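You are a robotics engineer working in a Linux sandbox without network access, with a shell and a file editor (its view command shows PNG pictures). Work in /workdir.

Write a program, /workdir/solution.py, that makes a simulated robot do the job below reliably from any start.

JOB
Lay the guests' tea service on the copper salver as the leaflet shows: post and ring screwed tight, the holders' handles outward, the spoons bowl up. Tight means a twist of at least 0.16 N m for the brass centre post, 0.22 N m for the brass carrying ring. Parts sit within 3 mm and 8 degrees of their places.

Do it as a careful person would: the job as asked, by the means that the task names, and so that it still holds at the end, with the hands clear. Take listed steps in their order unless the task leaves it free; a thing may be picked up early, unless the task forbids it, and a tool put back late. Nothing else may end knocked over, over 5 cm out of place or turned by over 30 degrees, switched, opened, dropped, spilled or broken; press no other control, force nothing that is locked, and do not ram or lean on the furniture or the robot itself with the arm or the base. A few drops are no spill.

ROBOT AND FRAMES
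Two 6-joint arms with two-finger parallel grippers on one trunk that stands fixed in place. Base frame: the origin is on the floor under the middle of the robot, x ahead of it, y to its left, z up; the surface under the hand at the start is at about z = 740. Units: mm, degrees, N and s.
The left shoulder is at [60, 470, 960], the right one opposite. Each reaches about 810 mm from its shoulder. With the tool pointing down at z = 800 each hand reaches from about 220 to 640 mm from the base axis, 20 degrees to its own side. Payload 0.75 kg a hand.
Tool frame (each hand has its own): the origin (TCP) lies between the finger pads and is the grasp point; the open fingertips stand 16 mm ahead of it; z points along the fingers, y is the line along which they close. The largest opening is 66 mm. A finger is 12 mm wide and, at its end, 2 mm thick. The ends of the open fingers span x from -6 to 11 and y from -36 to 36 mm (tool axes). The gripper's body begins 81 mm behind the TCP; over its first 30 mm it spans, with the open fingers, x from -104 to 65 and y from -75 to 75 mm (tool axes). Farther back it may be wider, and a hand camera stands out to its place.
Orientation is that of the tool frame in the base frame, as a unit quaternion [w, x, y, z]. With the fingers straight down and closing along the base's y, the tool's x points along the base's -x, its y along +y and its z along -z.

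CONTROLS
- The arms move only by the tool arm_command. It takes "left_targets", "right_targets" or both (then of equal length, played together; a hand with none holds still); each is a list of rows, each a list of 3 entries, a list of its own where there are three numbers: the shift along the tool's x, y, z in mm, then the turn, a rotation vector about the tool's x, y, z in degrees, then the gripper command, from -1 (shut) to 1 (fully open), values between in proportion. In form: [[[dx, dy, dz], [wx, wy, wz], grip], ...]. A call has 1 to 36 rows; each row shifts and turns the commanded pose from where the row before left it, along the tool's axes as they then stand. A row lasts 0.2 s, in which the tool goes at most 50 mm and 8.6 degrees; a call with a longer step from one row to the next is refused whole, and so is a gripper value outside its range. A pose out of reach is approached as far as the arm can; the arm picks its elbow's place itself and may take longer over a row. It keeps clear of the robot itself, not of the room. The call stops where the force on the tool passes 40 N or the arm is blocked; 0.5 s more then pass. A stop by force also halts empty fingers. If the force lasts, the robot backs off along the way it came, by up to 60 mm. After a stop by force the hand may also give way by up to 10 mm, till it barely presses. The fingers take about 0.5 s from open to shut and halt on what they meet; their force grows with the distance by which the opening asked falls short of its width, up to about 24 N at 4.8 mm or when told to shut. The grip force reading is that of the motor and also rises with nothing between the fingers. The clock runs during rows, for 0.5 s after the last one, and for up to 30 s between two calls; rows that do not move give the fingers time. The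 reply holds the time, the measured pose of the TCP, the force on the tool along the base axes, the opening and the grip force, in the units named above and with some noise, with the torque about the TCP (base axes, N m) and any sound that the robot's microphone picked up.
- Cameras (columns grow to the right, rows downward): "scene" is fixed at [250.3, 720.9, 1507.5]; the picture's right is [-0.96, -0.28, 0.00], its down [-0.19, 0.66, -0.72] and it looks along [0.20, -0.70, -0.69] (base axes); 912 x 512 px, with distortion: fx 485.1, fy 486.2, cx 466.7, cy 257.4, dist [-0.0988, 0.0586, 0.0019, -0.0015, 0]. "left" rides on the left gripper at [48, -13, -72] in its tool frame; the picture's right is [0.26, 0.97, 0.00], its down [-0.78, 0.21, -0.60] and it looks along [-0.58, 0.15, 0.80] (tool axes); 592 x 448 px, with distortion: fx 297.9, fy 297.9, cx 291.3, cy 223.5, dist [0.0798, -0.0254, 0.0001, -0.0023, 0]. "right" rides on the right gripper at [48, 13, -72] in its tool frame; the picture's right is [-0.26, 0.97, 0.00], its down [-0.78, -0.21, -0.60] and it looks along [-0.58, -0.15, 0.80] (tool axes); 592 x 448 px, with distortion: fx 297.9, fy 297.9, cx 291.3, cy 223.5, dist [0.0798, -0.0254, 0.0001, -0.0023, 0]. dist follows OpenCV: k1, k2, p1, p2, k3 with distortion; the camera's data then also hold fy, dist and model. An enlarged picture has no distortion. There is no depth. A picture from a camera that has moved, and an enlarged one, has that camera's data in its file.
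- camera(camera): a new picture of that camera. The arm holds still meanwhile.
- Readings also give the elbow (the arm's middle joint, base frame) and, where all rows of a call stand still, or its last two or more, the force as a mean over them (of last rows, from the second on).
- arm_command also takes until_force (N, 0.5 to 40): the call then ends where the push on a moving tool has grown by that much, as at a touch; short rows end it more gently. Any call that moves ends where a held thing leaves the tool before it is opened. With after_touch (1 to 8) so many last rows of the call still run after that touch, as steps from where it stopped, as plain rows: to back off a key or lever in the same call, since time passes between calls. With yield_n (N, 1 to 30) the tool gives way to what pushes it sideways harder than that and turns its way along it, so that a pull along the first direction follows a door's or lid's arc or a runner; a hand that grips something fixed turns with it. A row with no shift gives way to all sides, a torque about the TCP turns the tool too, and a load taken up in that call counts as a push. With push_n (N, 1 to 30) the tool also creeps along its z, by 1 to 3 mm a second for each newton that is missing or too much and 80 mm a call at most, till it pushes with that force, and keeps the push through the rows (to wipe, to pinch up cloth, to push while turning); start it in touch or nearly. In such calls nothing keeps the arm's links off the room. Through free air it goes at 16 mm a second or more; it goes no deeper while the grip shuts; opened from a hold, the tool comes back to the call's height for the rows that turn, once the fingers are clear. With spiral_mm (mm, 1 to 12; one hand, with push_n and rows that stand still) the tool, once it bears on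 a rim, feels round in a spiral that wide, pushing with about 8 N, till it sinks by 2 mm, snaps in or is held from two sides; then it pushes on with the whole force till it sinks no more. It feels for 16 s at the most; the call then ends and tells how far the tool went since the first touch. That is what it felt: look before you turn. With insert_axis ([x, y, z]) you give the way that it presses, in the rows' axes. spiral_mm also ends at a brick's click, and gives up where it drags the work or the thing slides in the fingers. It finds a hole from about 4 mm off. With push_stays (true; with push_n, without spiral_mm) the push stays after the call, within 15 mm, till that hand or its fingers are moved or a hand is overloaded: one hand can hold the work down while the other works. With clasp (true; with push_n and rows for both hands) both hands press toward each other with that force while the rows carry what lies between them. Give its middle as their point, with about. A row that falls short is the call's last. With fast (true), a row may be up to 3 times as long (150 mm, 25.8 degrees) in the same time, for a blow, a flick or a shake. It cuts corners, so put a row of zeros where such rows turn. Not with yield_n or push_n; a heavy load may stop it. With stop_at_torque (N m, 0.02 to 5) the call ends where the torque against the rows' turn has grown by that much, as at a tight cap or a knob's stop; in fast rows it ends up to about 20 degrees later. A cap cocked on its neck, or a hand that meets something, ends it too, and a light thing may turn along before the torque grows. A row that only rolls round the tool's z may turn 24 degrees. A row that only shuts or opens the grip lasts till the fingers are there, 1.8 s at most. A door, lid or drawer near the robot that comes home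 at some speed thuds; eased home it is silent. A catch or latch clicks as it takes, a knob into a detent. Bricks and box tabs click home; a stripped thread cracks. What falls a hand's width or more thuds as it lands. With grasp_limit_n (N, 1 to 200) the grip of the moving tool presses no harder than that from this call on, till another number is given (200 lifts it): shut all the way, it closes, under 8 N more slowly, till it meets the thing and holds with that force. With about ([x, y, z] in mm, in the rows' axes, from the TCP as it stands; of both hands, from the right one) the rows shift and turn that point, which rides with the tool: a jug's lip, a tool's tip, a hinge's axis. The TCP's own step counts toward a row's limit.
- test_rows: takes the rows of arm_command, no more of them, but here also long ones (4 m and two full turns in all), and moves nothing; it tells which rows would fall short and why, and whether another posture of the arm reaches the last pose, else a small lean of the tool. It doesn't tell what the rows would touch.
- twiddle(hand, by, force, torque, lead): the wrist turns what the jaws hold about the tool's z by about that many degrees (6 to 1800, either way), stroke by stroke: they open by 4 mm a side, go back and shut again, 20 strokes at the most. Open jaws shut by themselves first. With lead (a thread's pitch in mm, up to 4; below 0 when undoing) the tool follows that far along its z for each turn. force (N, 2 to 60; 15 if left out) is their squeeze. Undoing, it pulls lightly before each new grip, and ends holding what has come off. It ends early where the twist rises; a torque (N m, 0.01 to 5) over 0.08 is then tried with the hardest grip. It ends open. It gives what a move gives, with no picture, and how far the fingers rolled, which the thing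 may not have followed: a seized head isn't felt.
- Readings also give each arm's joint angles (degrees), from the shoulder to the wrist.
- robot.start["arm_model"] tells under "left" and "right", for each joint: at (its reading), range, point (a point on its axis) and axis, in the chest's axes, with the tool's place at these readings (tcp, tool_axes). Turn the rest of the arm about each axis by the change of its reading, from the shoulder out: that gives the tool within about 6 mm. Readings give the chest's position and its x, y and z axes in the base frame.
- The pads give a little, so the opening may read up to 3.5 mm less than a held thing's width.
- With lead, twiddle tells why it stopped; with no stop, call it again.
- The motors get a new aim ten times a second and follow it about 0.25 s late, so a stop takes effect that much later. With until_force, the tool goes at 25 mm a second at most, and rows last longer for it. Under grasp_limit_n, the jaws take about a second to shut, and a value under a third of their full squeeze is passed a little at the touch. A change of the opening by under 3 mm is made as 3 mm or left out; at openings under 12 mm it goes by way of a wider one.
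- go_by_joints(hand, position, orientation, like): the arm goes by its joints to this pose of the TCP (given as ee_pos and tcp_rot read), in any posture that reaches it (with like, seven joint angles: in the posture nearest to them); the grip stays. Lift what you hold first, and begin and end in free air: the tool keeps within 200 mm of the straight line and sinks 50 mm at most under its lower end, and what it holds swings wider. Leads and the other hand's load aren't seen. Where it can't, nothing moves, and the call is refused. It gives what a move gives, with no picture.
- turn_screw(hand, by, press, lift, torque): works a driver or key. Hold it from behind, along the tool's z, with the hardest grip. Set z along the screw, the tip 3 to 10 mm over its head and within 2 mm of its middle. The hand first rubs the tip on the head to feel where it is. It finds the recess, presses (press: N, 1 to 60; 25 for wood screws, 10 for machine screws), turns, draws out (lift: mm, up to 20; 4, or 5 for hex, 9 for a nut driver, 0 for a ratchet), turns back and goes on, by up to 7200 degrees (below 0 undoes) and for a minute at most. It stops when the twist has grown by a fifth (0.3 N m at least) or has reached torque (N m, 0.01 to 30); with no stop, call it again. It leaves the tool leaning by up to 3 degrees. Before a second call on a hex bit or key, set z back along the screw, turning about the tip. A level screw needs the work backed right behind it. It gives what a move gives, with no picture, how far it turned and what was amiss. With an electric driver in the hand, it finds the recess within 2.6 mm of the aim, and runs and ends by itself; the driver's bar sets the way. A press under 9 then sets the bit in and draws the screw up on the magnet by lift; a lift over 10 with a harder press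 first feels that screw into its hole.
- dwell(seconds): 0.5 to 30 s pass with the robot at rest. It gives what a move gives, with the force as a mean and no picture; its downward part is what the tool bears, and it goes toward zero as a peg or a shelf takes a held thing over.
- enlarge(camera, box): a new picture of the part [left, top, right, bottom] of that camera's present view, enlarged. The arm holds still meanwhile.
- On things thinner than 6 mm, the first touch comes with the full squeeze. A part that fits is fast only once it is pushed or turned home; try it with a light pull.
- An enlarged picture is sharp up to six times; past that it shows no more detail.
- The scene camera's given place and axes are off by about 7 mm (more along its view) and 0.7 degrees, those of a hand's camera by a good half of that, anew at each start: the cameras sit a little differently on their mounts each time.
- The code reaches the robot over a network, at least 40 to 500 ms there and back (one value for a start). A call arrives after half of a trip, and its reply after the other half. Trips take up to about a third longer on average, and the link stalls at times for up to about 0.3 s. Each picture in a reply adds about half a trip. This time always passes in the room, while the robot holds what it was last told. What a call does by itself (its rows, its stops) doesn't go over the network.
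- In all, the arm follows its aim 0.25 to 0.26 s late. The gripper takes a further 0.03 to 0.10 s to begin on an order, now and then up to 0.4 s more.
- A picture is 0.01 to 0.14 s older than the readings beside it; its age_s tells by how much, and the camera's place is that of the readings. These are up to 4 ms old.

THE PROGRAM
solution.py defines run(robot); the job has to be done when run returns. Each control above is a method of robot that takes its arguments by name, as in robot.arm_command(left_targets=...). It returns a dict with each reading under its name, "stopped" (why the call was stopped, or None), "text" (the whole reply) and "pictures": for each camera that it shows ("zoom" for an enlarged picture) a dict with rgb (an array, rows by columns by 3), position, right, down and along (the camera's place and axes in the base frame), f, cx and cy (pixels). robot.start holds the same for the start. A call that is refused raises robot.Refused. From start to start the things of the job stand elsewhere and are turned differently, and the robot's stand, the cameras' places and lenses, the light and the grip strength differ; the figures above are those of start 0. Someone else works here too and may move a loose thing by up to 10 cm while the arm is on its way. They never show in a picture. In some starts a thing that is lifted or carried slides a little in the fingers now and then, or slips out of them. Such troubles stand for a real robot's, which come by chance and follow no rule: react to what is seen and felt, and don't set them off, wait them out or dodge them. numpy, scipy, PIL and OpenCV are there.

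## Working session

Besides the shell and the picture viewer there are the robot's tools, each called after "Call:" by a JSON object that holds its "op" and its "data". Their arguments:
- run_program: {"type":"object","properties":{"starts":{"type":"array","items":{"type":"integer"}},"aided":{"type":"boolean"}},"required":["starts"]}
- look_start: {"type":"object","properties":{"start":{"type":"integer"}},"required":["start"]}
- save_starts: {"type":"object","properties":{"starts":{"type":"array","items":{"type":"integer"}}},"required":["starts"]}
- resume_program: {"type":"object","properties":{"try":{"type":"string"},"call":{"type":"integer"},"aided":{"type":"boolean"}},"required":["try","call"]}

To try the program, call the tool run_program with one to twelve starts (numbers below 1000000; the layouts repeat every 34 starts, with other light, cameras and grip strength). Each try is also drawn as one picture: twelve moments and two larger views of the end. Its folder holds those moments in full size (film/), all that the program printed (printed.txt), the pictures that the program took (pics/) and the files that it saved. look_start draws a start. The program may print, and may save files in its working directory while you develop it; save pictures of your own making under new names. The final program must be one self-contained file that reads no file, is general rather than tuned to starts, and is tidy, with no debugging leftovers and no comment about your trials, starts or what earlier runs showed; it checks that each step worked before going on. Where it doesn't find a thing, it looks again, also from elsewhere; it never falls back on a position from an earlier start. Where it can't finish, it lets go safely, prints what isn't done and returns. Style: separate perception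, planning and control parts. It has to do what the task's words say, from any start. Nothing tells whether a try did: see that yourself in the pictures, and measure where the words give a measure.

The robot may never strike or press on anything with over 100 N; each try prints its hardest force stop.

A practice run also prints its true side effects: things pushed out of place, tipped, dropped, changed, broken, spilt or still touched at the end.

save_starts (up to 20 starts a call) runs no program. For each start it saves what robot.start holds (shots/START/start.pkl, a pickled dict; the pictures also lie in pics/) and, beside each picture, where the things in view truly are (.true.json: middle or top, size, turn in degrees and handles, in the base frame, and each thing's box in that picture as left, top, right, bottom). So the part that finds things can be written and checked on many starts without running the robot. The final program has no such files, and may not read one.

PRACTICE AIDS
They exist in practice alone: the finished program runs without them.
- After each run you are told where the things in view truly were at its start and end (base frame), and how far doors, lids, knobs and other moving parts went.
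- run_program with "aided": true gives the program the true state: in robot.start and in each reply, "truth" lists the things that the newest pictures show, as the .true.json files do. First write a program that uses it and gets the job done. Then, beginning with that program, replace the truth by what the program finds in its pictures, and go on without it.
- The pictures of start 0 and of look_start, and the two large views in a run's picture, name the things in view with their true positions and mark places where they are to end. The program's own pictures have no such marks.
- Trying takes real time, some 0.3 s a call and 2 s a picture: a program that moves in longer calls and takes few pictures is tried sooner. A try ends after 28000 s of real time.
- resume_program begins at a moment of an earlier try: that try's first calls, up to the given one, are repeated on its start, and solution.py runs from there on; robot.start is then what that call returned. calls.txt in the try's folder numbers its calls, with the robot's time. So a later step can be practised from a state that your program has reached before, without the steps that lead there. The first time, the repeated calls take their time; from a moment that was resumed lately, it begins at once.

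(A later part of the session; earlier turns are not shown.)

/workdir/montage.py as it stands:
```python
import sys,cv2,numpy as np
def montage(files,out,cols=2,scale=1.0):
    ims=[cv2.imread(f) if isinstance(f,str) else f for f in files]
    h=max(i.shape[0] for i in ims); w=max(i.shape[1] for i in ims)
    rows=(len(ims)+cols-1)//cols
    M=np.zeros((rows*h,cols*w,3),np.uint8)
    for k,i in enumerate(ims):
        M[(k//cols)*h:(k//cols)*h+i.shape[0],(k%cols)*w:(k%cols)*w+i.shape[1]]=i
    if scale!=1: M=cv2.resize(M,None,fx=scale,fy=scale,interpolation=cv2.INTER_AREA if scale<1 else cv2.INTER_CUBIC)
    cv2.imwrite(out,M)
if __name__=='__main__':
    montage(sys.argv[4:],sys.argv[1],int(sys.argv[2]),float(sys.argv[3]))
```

Call:
{"op": "run_program", "data": {"starts": [93,94,95,96,97,98]}}

```text
start 93: the program ran to its end; ended at 1935 s after 1049 calls; force stops 0; side effects: none; picture: runs/045_start93/film.png
truly, at the start (base frame, mm): copper service salver middle [435.0, 20.0, 774.0], turned -90.0 degrees; copper sugar dish middle [297.0, -188.0, 769.0], turned 101.0 degrees; copper glass holder middle [316.0, 227.0, 774.0], turned 90.0 degrees; copper glass lid middle [316.0, -298.0, 770.0], turned -90.0 degrees; guest spoon middle [577.0, -115.0, 804.0], turned -90.0 degrees; copper glass holder middle [402.0, 227.0, 774.0], turned 90.0 degrees; blue-rimmed tea glass middle [402.0, 335.0, 795.0], turned -90.0 degrees; copper glass lid middle [397.0, -324.0, 770.0], turned -78.0 degrees; guest spoon middle [577.0, -157.0, 804.0], turned -90.0 degrees; copper glass holder middle [488.0, 227.0, 774.0], turned 90.0 degrees; blue-rimmed tea glass middle [488.0, 335.0, 795.0], turned -90.0 degrees; copper glass lid middle [511.0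, -382.0, 758.0], turned 69.0 degrees; guest spoon middle [577.0, -199.0, 804.0], turned -90.0 degrees; copper glass holder middle [574.0, 227.0, 774.0], turned 90.0 degrees; blue-rimmed tea glass middle [574.0, 335.0, 795.0], turned -90.0 degrees; copper glass lid middle [574.0, -298.0, 770.0], turned -90.0 degrees
truly, at the end (base frame, mm): copper service salver middle [413.0, 44.0, 774.0], turned -89.0 degrees; copper sugar dish middle [413.0, 44.0, 861.0], turned -12.0 degrees; copper glass holder middle [415.0, -48.0, 778.0], turned -85.0 degrees; blue-rimmed tea glass middle [412.0, 123.0, 811.0], turned -164.0 degrees; copper glass lid middle [494.0, 45.0, 866.0], turned -160.0 degrees; guest spoon middle [478.0, 109.0, 808.0], turned 4.0 degrees; copper glass holder middle [412.0, 136.0, 778.0], turned 91.0 degrees; blue-rimmed tea glass middle [494.0, 45.0, 811.0], turned 95.0 degrees; copper glass lid middle [333.0, 42.0, 866.0], turned -40.0 degrees; guest spoon middle [344.0, 110.0, 808.0], turned -132.0 degrees; copper glass holder middle [505.0, 45.0, 778.0], turned -3.0 degrees; blue-rimmed tea glass middle [333.0, 42.0, 811.0], turned 120.0 degrees; copper glass lid middle [415.0, -36.0, 866.0], turned -6.0 degrees; guest spoon middle [478.0, -21.0, 808.0], turned -106.0 degrees; copper glass holder middle [321.0, 42.0, 778.0], turned -178.0 degrees; blue-rimmed tea glass middle [415.0, -37.0, 811.0], turned -142.0 degrees
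The service is laid.

start 94: the program ran to its end; ended at 1233 s after 734 calls; force stops 0; side effects: none; picture: runs/045_start94/film.png
truly, at the start (base frame, mm): copper service salver middle [485.0, 170.0, 774.0], turned -90.0 degrees; copper sugar dish middle [372.0, -22.0, 769.0], turned 89.0 degrees; copper glass holder middle [346.0, 363.0, 774.0], turned 101.0 degrees; blue-rimmed tea glass middle [363.0, 581.0, 783.0], turned 158.0 degrees; copper glass lid middle [365.0, -126.0, 770.0], turned -64.0 degrees; guest spoon middle [627.0, 35.0, 804.0], turned -90.0 degrees; copper glass holder middle [452.0, 377.0, 774.0], turned 90.0 degrees; blue-rimmed tea glass middle [452.0, 485.0, 795.0], turned -90.0 degrees; copper glass lid middle [452.0, -148.0, 770.0], turned -90.0 degrees; guest spoon middle [627.0, -7.0, 804.0], turned -90.0 degrees; copper glass holder middle [538.0, 377.0, 774.0], turned 90.0 degrees; blue-rimmed tea glass middle [538.0, 485.0, 795.0], turned -90.0 degrees; copper glass lid middle [542.0, -217.0, 761.0], turned -92.0 degrees; guest spoon middle [627.0, -49.0, 804.0], turned -90.0 degrees; copper glass holder middle [624.0, 377.0, 774.0], turned 90.0 degrees; blue-rimmed tea glass middle [624.0, 485.0, 795.0], turned -90.0 degrees
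truly, at the end (base frame, mm): copper service salver middle [490.0, 166.0, 774.0], turned -91.0 degrees; copper sugar dish middle [491.0, 166.0, 861.0], turned 65.0 degrees; copper glass holder middle [346.0, 363.0, 774.0], turned 101.0 degrees; blue-rimmed tea glass middle [363.0, 581.0, 783.0], turned 158.0 degrees; copper glass lid middle [365.0, -126.0, 770.0], turned -64.0 degrees; guest spoon middle [627.0, 35.0, 804.0], turned -90.0 degrees; copper glass holder middle [452.0, 374.0, 774.0], turned 89.0 degrees; blue-rimmed tea glass middle [453.0, 485.0, 795.0], turned -90.0 degrees; copper glass lid middle [452.0, -148.0, 770.0], turned -90.0 degrees; guest spoon middle [627.0, -7.0, 804.0], turned -90.0 degrees; copper glass holder middle [541.0, 375.0, 774.0], turned 87.0 degrees; blue-rimmed tea glass middle [539.0, 485.0, 795.0], turned -90.0 degrees; copper glass lid middle [542.0, -217.0, 761.0], turned -92.0 degrees; guest spoon middle [627.0, -49.0, 804.0], turned -90.0 degrees; copper glass holder middle [403.0, -10.0, 774.0], turned 1.0 degrees; blue-rimmed tea glass middle [625.0, 485.0, 795.0], turned -90.0 degrees
Setback: the holder doesn't sit in its place.
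Setback: the holder doesn't sit in its place.
Setback: the holder doesn't sit in its place.
Setback: the fingers didn't close on the holder.
Setback: the holder isn't between the fingers.
Setback: the holder doesn't sit in its place.
Setback: the holder doesn't sit in its place.
Setback: the holder doesn't sit in its place.
Setback: the fingers didn't close on the holder.
Setback: the holder doesn't sit in its place.
Setback: the fingers didn't close on the holder.
Setback: the fingers didn't close on the holder.
Not done: 4 x holder, 4 x glass, 4 x lid, 4 x spoon

start 95: the program ran to its end; ended at 1644 s after 983 calls; force stops 0; side effects: none; picture: runs/045_start95/film.png
truly, at the start (base frame, mm): copper service salver middle [435.0, 170.0, 774.0], turned -90.0 degrees; copper sugar dish middle [333.0, -35.0, 769.0], turned -90.0 degrees; copper glass holder middle [316.0, 377.0, 774.0], turned 90.0 degrees; blue-rimmed tea glass middle [283.0, 625.0, 765.0], turned -173.0 degrees; copper glass lid middle [293.0, -129.0, 770.0], turned -35.0 degrees; guest spoon middle [577.0, 35.0, 804.0], turned -90.0 degrees; copper glass holder middle [402.0, 377.0, 774.0], turned 90.0 degrees; blue-rimmed tea glass middle [402.0, 485.0, 795.0], turned -90.0 degrees; copper glass lid middle [402.0, -148.0, 770.0], turned -90.0 degrees; guest spoon middle [577.0, -7.0, 804.0], turned -90.0 degrees; copper glass holder middle [488.0, 377.0, 774.0], turned 90.0 degrees; blue-rimmed tea glass middle [488.0, 485.0, 795.0], turned -90.0 degrees; copper glass lid middle [426.0, -236.0, 758.0], turned 128.0 degrees; guest spoon middle [577.0, -49.0, 804.0], turned -90.0 degrees; copper glass holder middle [574.0, 377.0, 774.0], turned 90.0 degrees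; blue-rimmed tea glass middle [574.0, 485.0, 795.0], turned -90.0 degrees
truly, at the end (base frame, mm): copper service salver middle [442.0, 166.0, 774.0], turned -91.0 degrees; copper sugar dish middle [442.0, 166.0, 861.0], turned 126.0 degrees; copper glass holder middle [534.0, 166.0, 778.0], turned 0.0 degrees; blue-rimmed tea glass middle [362.0, 167.0, 811.0], turned 115.0 degrees; copper glass lid middle [522.0, 165.0, 866.0], turned -58.0 degrees; guest spoon middle [375.0, 232.0, 808.0], turned -79.0 degrees; copper glass holder middle [440.0, 75.0, 778.0], turned -90.0 degrees; blue-rimmed tea glass middle [523.0, 166.0, 811.0], turned -73.0 degrees; copper glass lid middle [443.0, 246.0, 866.0], turned -178.0 degrees; guest spoon middle [506.0, 233.0, 808.0], turned -103.0 degrees; copper glass holder middle [443.0, 259.0, 778.0], turned 89.0 degrees; blue-rimmed tea glass middle [440.0, 87.0, 811.0], turned -153.0 degrees; copper glass lid middle [440.0, 88.0, 866.0], turned 41.0 degrees; guest spoon middle [508.0, 100.0, 808.0], turned -90.0 degrees; copper glass holder middle [351.0, 168.0, 778.0], turned 179.0 degrees; blue-rimmed tea glass middle [443.0, 247.0, 811.0], turned 150.0 degrees
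The service is laid.

start 96: the program ran to its end; ended at 4159 s after 2165 calls; force stops 0; side effects: none; picture: runs/045_start96/film.png
truly, at the start (base frame, mm): copper service salver middle [485.0, 120.0, 774.0], turned -90.0 degrees; copper sugar dish middle [366.0, -82.0, 769.0], turned -10.0 degrees; copper glass holder middle [344.0, 309.0, 774.0], turned -89.0 degrees; blue-rimmed tea glass middle [364.0, 561.0, 766.0], turned -175.0 degrees; copper glass lid middle [341.0, -195.0, 770.0], turned -20.0 degrees; guest spoon middle [627.0, -15.0, 804.0], turned -90.0 degrees; copper glass holder middle [452.0, 327.0, 774.0], turned 90.0 degrees; blue-rimmed tea glass middle [452.0, 435.0, 795.0], turned -90.0 degrees; copper glass lid middle [451.0, -271.0, 758.0], turned 12.0 degrees; guest spoon middle [627.0, -57.0, 804.0], turned -90.0 degrees; copper glass holder middle [538.0, 327.0, 774.0], turned 90.0 degrees; blue-rimmed tea glass middle [538.0, 435.0, 795.0], turned -90.0 degrees; copper glass lid middle [548.0, -288.0, 758.0], turned -70.0 degrees; guest spoon middle [627.0, -99.0, 804.0], turned -90.0 degrees; copper glass holder middle [624.0, 327.0, 774.0], turned 90.0 degrees; blue-rimmed tea glass middle [624.0, 435.0, 795.0], turned -90.0 degrees
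truly, at the end (base frame, mm): copper service salver middle [461.0, 136.0, 774.0], turned -84.0 degrees; copper sugar dish middle [462.0, 137.0, 861.0], turned -80.0 degrees; copper glass holder middle [553.0, 145.0, 778.0], turned 5.0 degrees; blue-rimmed tea glass middle [453.0, 214.0, 811.0], turned 14.0 degrees; copper glass lid middle [469.0, 56.0, 866.0], turned 174.0 degrees; guest spoon middle [524.0, 209.0, 808.0], turned -99.0 degrees; copper glass holder middle [370.0, 127.0, 778.0], turned -177.0 degrees; blue-rimmed tea glass middle [542.0, 143.0, 811.0], turned 98.0 degrees; copper glass lid middle [381.0, 127.0, 866.0], turned -114.0 degrees; guest spoon middle [389.0, 194.0, 808.0], turned 7.0 degrees; copper glass holder middle [469.0, 45.0, 778.0], turned -84.0 degrees; blue-rimmed tea glass middle [468.0, 56.0, 811.0], turned 35.0 degrees; copper glass lid middle [543.0, 143.0, 866.0], turned -39.0 degrees; guest spoon middle [404.0, 61.0, 808.0], turned -122.0 degrees; copper glass holder middle [451.0, 227.0, 778.0], turned 101.0 degrees; blue-rimmed tea glass middle [382.0, 127.0, 811.0], turned 1.0 degrees
Setback: the dish isn't where it was.
Setback: the right arm was stopped: stopped in row 3 (right hand): the held thing left the tool; the commanded pose is now the measured one.
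Setback: the lid doesn't sit in its place.
Setback: the lid doesn't sit in its place.
Setback: the lid doesn't sit in its place.
Setback: the left arm was stopped: stopped in row 3 (left hand): the held thing left the tool; the commanded pose is now the measured one.
Not done: 1 x spoon

start 97: the program ran to its end; ended at 2003 s after 1099 calls; force stops 0; side effects: none; picture: runs/045_start97/film.png
truly, at the start (base frame, mm): copper service salver middle [435.0, 120.0, 774.0], turned -90.0 degrees; copper sugar dish middle [309.0, -69.0, 769.0], turned -93.0 degrees; copper glass holder middle [316.0, 327.0, 774.0], turned 90.0 degrees; blue-rimmed tea glass middle [328.0, 455.0, 795.0], turned -180.0 degrees; copper glass lid middle [325.0, -173.0, 770.0], turned -176.0 degrees; guest spoon middle [577.0, -15.0, 804.0], turned -90.0 degrees; copper glass holder middle [402.0, 327.0, 774.0], turned 90.0 degrees; blue-rimmed tea glass middle [402.0, 435.0, 795.0], turned -90.0 degrees; copper glass lid middle [402.0, -198.0, 770.0], turned -90.0 degrees; guest spoon middle [577.0, -57.0, 804.0], turned -90.0 degrees; copper glass holder middle [488.0, 327.0, 774.0], turned 90.0 degrees; blue-rimmed tea glass middle [488.0, 435.0, 795.0], turned -90.0 degrees; copper glass lid middle [494.0, -259.0, 765.0], turned -171.0 degrees; guest spoon middle [577.0, -99.0, 804.0], turned -90.0 degrees; copper glass holder middle [574.0, 327.0, 774.0], turned 90.0 degrees; blue-rimmed tea glass middle [574.0, 435.0, 795.0], turned -90.0 degrees
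truly, at the end (base frame, mm): copper service salver middle [453.0, 115.0, 774.0], turned -91.0 degrees; copper sugar dish middle [453.0, 114.0, 861.0], turned 108.0 degrees; copper glass holder middle [450.0, 23.0, 778.0], turned -90.0 degrees; blue-rimmed tea glass middle [450.0, 34.0, 811.0], turned 69.0 degrees; copper glass lid middle [533.0, 111.0, 866.0], turned 168.0 degrees; guest spoon middle [524.0, 179.0, 808.0], turned -111.0 degrees; copper glass holder middle [455.0, 206.0, 778.0], turned 88.0 degrees; blue-rimmed tea glass middle [455.0, 194.0, 811.0], turned -111.0 degrees; copper glass lid middle [456.0, 195.0, 866.0], turned 73.0 degrees; guest spoon middle [387.0, 180.0, 808.0], turned -5.0 degrees; copper glass holder middle [361.0, 117.0, 778.0], turned 178.0 degrees; blue-rimmed tea glass middle [374.0, 116.0, 811.0], turned -151.0 degrees; copper glass lid middle [451.0, 35.0, 866.0], turned -60.0 degrees; guest spoon middle [517.0, 47.0, 808.0], turned -93.0 degrees; copper glass holder middle [544.0, 112.0, 778.0], turned -4.0 degrees; blue-rimmed tea glass middle [533.0, 112.0, 811.0], turned 47.0 degrees
The service is laid.

start 98: the program ran to its end; ended at 2143 s after 1006 calls; force stops 0; side effects: none; picture: runs/045_start98/film.png
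truly, at the start (base frame, mm): copper service salver middle [385.0, 70.0, 774.0], turned -90.0 degrees; copper sugar dish middle [308.0, -121.0, 769.0], turned -71.0 degrees; copper glass holder middle [266.0, 277.0, 774.0], turned 90.0 degrees; blue-rimmed tea glass middle [247.0, 429.0, 795.0], turned 1.0 degrees; copper glass lid middle [249.0, -242.0, 770.0], turned 92.0 degrees; guest spoon middle [527.0, -65.0, 804.0], turned -90.0 degrees; copper glass holder middle [352.0, 277.0, 774.0], turned 90.0 degrees; blue-rimmed tea glass middle [352.0, 385.0, 795.0], turned -90.0 degrees; copper glass lid middle [352.0, -248.0, 770.0], turned -90.0 degrees; guest spoon middle [527.0, -107.0, 804.0], turned -90.0 degrees; copper glass holder middle [438.0, 277.0, 774.0], turned 90.0 degrees; blue-rimmed tea glass middle [438.0, 385.0, 795.0], turned -90.0 degrees; copper glass lid middle [502.0, -314.0, 764.0], turned -1.0 degrees; guest spoon middle [527.0, -149.0, 804.0], turned -90.0 degrees; copper glass holder middle [524.0, 277.0, 774.0], turned 90.0 degrees; blue-rimmed tea glass middle [524.0, 385.0, 795.0], turned -90.0 degrees
truly, at the end (base frame, mm): copper service salver middle [389.0, 72.0, 774.0], turned -90.0 degrees; copper sugar dish middle [389.0, 73.0, 861.0], turned 67.0 degrees; copper glass holder middle [389.0, -19.0, 778.0], turned -90.0 degrees; blue-rimmed tea glass middle [391.0, 151.0, 811.0], turned -106.0 degrees; copper glass lid middle [389.0, -8.0, 866.0], turned 77.0 degrees; guest spoon middle [458.0, 137.0, 808.0], turned -105.0 degrees; copper glass holder middle [391.0, 164.0, 778.0], turned 89.0 degrees; blue-rimmed tea glass middle [389.0, -8.0, 811.0], turned 54.0 degrees; copper glass lid middle [310.0, 73.0, 866.0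], turned -12.0 degrees; guest spoon middle [321.0, 141.0, 808.0], turned -138.0 degrees; copper glass holder middle [481.0, 72.0, 778.0], turned -1.0 degrees; blue-rimmed tea glass middle [469.0, 71.0, 811.0], turned 67.0 degrees; copper glass lid middle [391.0, 152.0, 866.0], turned 96.0 degrees; guest spoon middle [321.0, 7.0, 808.0], turned -92.0 degrees; copper glass holder middle [298.0, 72.0, 778.0], turned 180.0 degrees; blue-rimmed tea glass middle [310.0, 72.0, 811.0], turned -127.0 degrees
Setback: the right arm was stopped: stopped in row 5 (right hand): the held thing left the tool; the commanded pose is now the measured one.
The service is laid.
```

```bash
cd /workdir; ls runs/045_start94/pics | grep png | tr '\n' ' ' | cut -c1-2500; echo; ls runs/045_start96/pics | grep png | tail -120 | tr '\n' ' '
```

```text
000_left.png 000_right.png 000_scene.png 007_zoom.png 009_zoom.png 012_zoom.png 014_zoom.png 017_zoom.png 020_zoom.png 022_zoom.png 027_zoom.png 031_zoom.png 035_zoom.png 040_zoom.png 044_zoom.png 048_zoom.png 050_zoom.png 053_zoom.png 055_zoom.png 059_zoom.png 062_zoom.png 066_zoom.png 070_zoom.png 079_zoom.png 084_zoom.png 099_zoom.png 104_zoom.png 107_zoom.png 121_zoom.png 144_zoom.png 168_zoom.png 196_zoom.png 220_zoom.png 233_zoom.png 237_zoom.png 240_zoom.png 244_zoom.png 249_zoom.png 261_zoom.png 265_zoom.png 268_zoom.png 275_zoom.png 280_zoom.png 294_zoom.png 299_zoom.png 302_zoom.png 312_zoom.png 331_zoom.png 347_zoom.png 362_zoom.png 377_zoom.png 393_zoom.png 409_zoom.png 426_zoom.png 444_zoom.png 449_zoom.png 452_zoom.png 462_zoom.png 466_zoom.png 481_zoom.png 485_zoom.png 488_zoom.png 497_zoom.png 499_zoom.png 512_zoom.png 516_zoom.png 521_zoom.png 524_zoom.png 537_zoom.png 539_zoom.png 551_zoom.png 555_zoom.png 559_zoom.png 562_zoom.png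 584_zoom.png 589_zoom.png 592_zoom.png 600_zoom.png 606_zoom.png 610_zoom.png 614_zoom.png 618_zoom.png 621_zoom.png 626_zoom.png 630_zoom.png 642_zoom.png 646_zoom.png 650_zoom.png 658_zoom.png 660_zoom.png 668_zoom.png 672_zoom.png 675_zoom.png 679_zoom.png 681_zoom.png 695_zoom.png 699_zoom.png 703_zoom.png 706_zoom.png 725_zoom.png 728_zoom.png 736_zoom.png 741_zoom.png 747_zoom.png 751_zoom.png 759_zoom.png 763_zoom.png 766_zoom.png 777_zoom.png 780_zoom.png 

2127_zoom.png 2128_zoom.png 2144_zoom.png 2148_zoom.png 2150_zoom.png 2151_zoom.png 2164_zoom.png 2169_zoom.png 2170_zoom.png 2175_zoom.png 2176_zoom.png 2180_zoom.png 2183_zoom.png 2203_zoom.png 2208_zoom.png 2210_zoom.png 2211_zoom.png 221_zoom.png 2229_zoom.png 2233_zoom.png 2234_zoom.png 2239_zoom.png 2240_zoom.png 245_zoom.png 250_zoom.png 254_zoom.png 257_zoom.png 259_zoom.png 264_zoom.png 267_zoom.png 273_zoom.png 279_zoom.png 290_zoom.png 295_zoom.png 298_zoom.png 309_zoom.png 311_zoom.png 313_zoom.png 318_zoom.png 321_zoom.png 333_zoom.png 338_zoom.png 356_zoom.png 361_zoom.png 364_zoom.png 394_zoom.png 414_zoom.png 436_zoom.png 458_zoom.png 476_zoom.png 499_zoom.png 523_zoom.png 539_zoom.png 543_zoom.png 551_zoom.png 555_zoom.png 558_zoom.png 570_zoom.png 575_zoom.png 583_zoom.png 587_zoom.png 590_zoom.png 602_zoom.png 607_zoom.png 623_zoom.png 628_zoom.png 632_zoom.png 649_zoom.png 653_zoom.png 655_zoom.png 671_zoom.png 675_zoom.png 678_zoom.png 688_zoom.png 693_zoom.png 706_zoom.png 710_zoom.png 713_zoom.png 717_zoom.png 721_zoom.png 726_zoom.png 729_zoom.png 732_zoom.png 741_zoom.png 745_zoom.png 755_zoom.png 758_zoom.png 761_zoom.png 772_zoom.png 776_zoom.png 785_zoom.png 789_zoom.png 792_zoom.png 808_zoom.png 813_zoom.png 830_zoom.png 836_zoom.png 839_zoom.png 852_zoom.png 856_zoom.png 873_zoom.png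 879_zoom.png 882_zoom.png 889_zoom.png 893_zoom.png 905_zoom.png 909_zoom.png 912_zoom.png 920_zoom.png 924_zoom.png 931_zoom.png 936_zoom.png 939_zoom.png 959_zoom.png 965_zoom.png 967_zoom.png 980_zoom.png 984_zoom.png 987_zoom.png 996_zoom.png 
```

View /workdir/runs/045_start94/film.png

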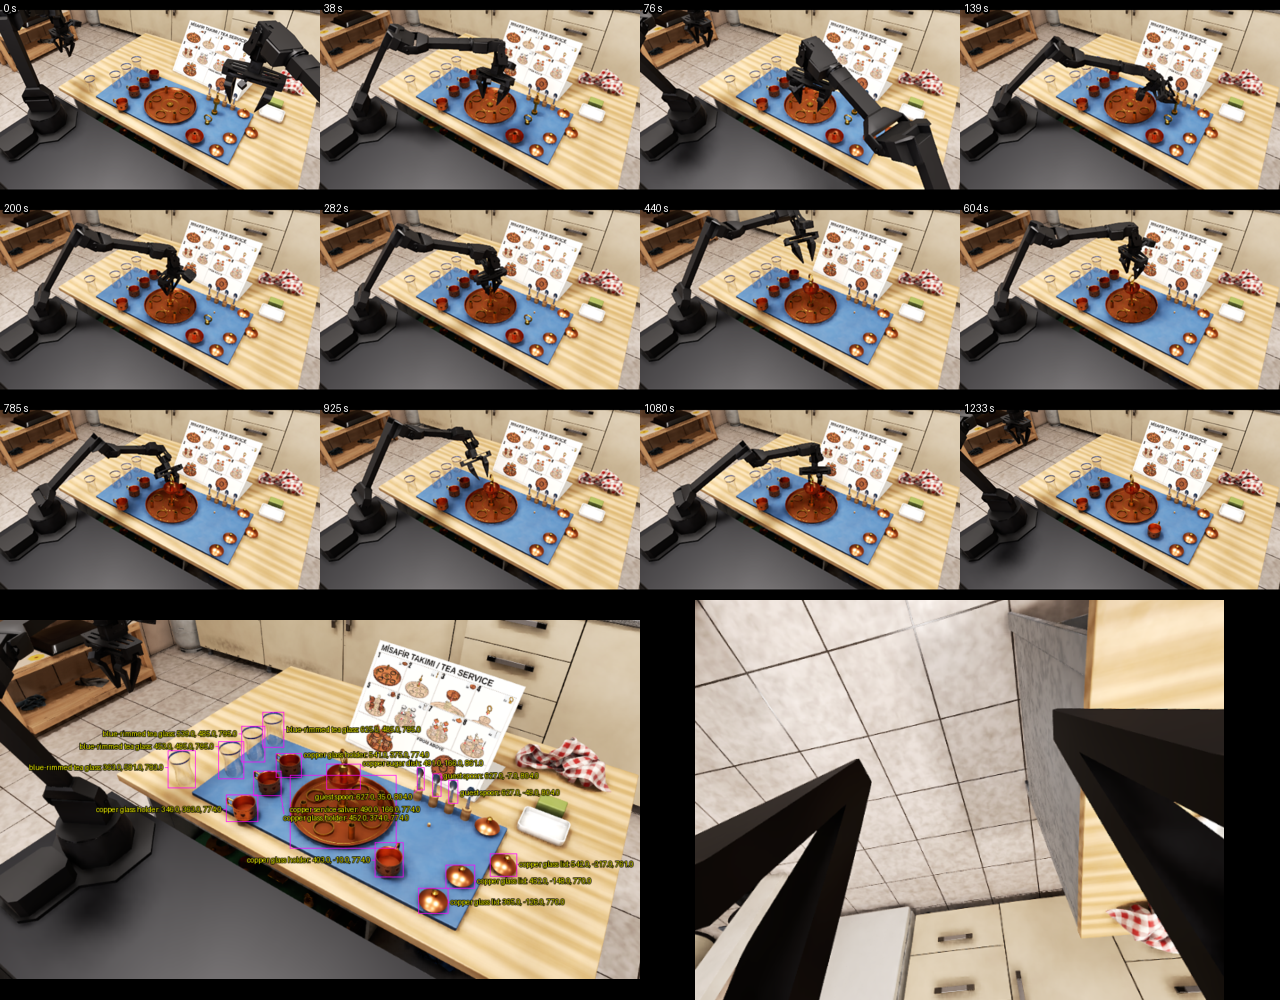

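```bash
cd /workdir && cmp solution.py runs/045_start98/solution.py && echo "solution.py is the file that ran"; python3 - <<'E'
import cv2,glob
from montage import montage
def pics(s): return sorted(glob.glob(f'runs/045_start{s}/pics/*_zoom.png'),key=lambda p:int(p.split('/')[-1].split('_')[0]))
ims=[]
for s in (93,95,97,98):
    ims+=[cv2.resize(cv2.imread(sorted(glob.glob(f'runs/045_start{s}/film/*.png'))[-1]),(592,333))]+[cv2.imread(f) for f in pics(s)[-3:]]
montage(ims,'v/m.png',4,0.7)
f=pics(96)
montage([cv2.imread(p) for p in f[-8:]]+[cv2.imread(f'runs/045_start94/pics/{n}_zoom.png') for n in (481,512,551,584)],'v/m2.png',4,0.7)
E
```

```text
solution.py is the file that ran
```

View /workdir/v/m.png

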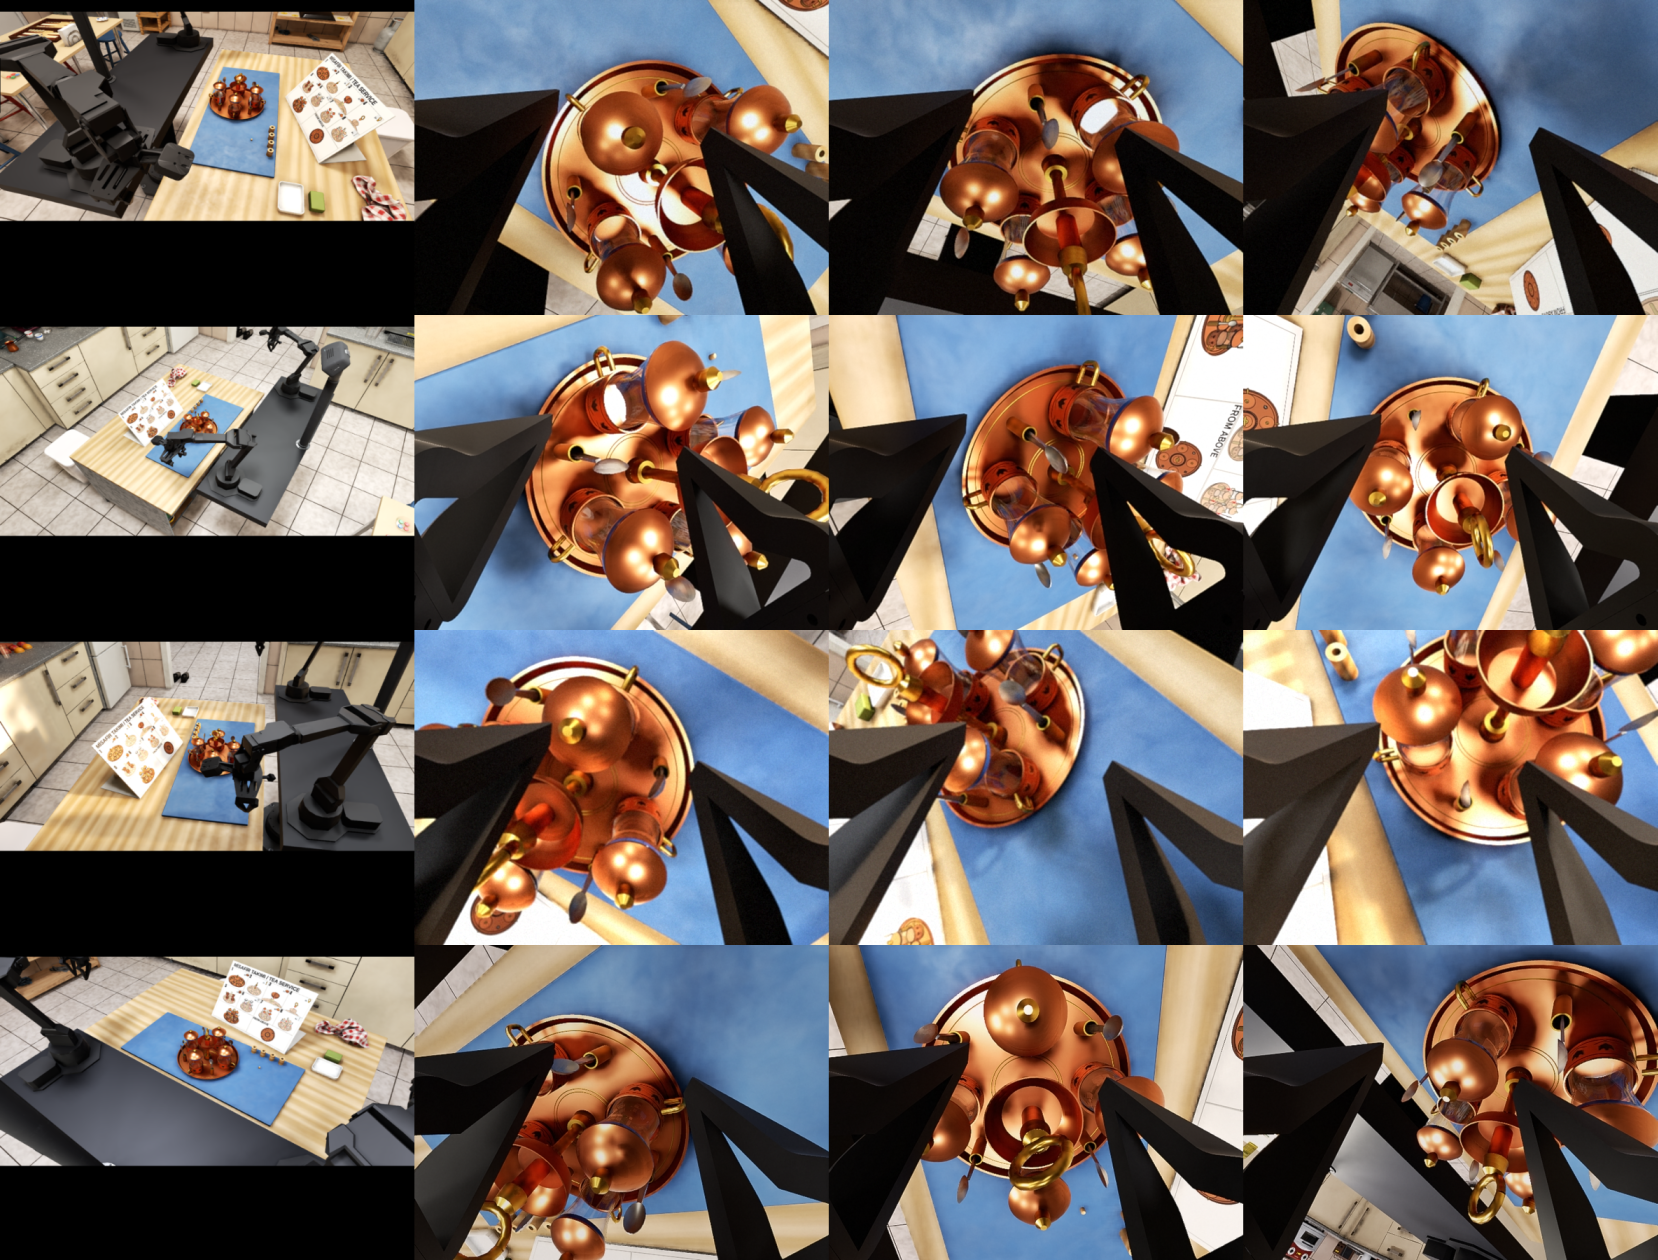

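View /workdir/v/m2.png

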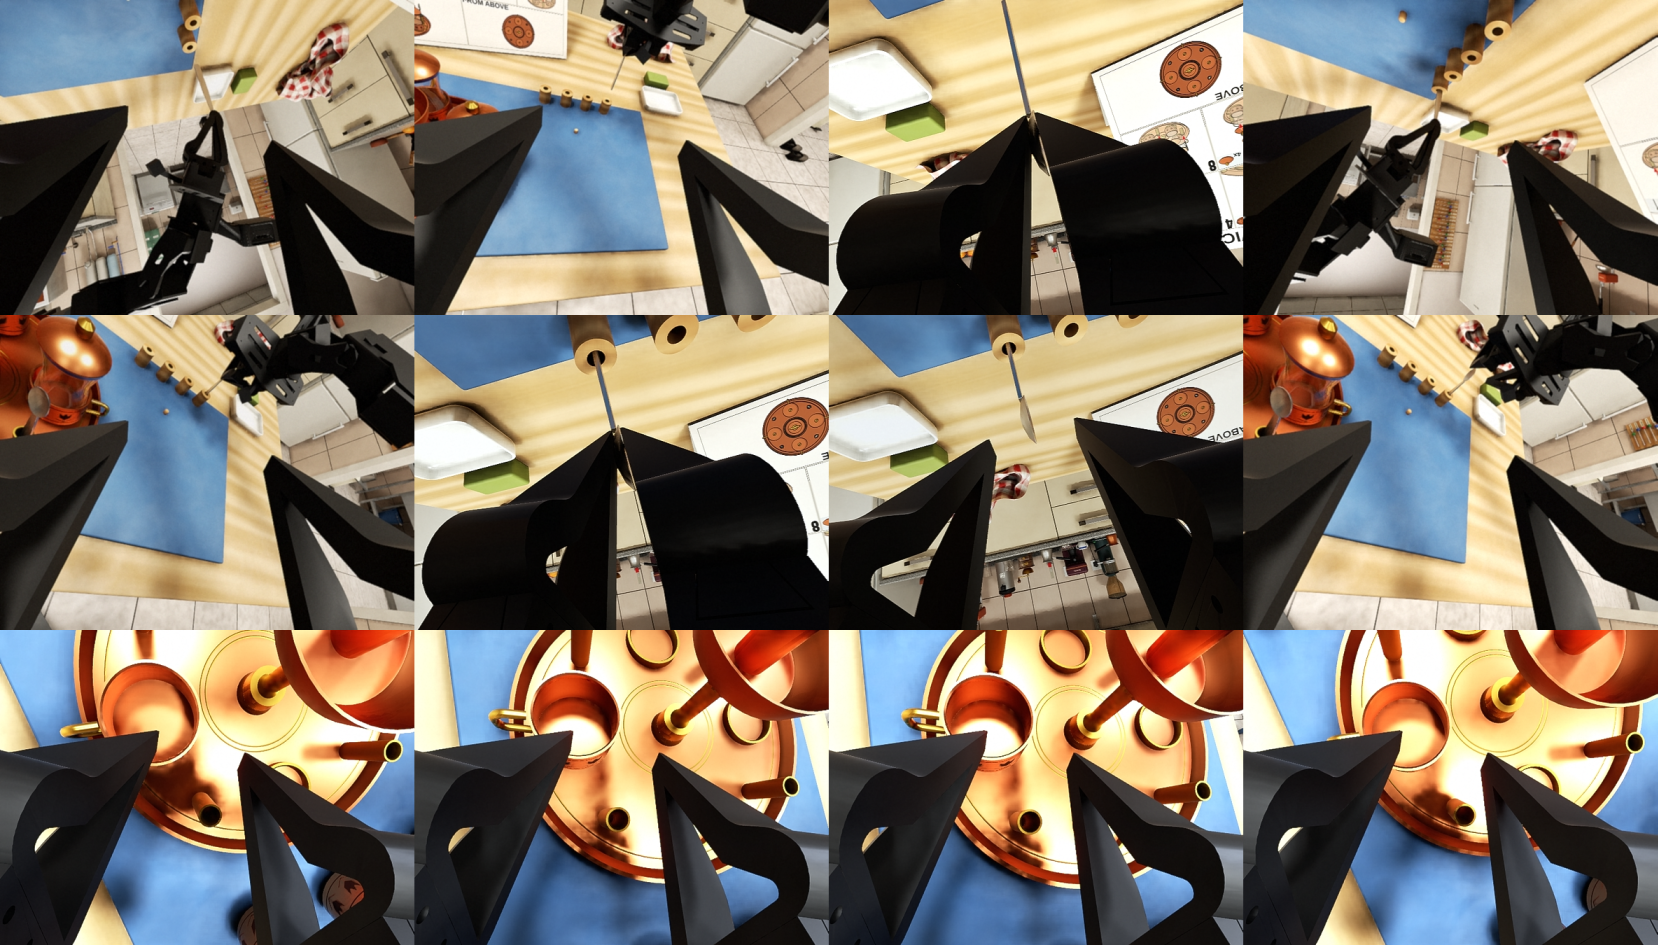

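View /workdir/runs/045_start96/film.png

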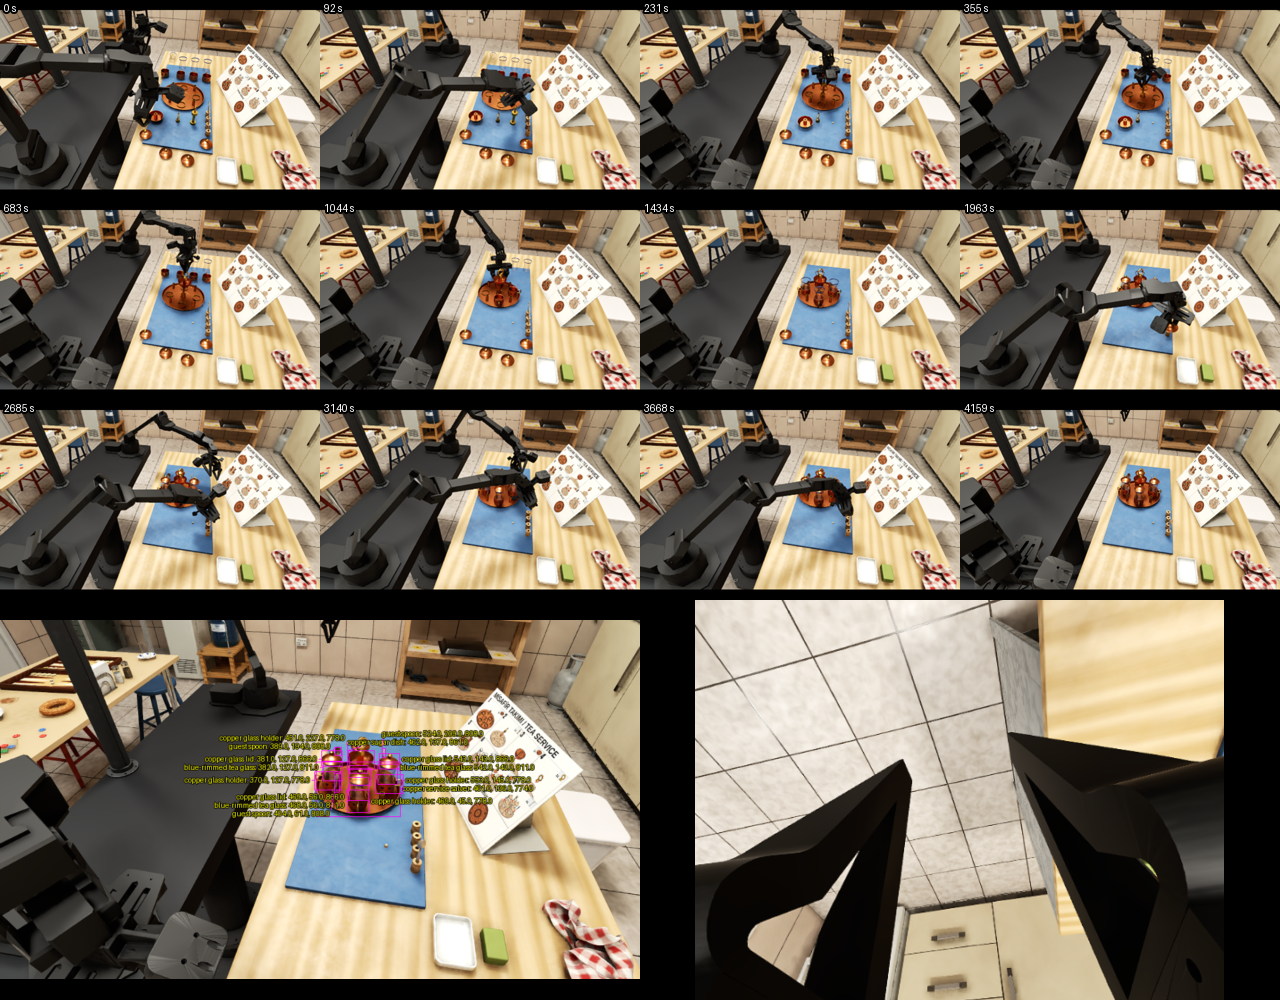

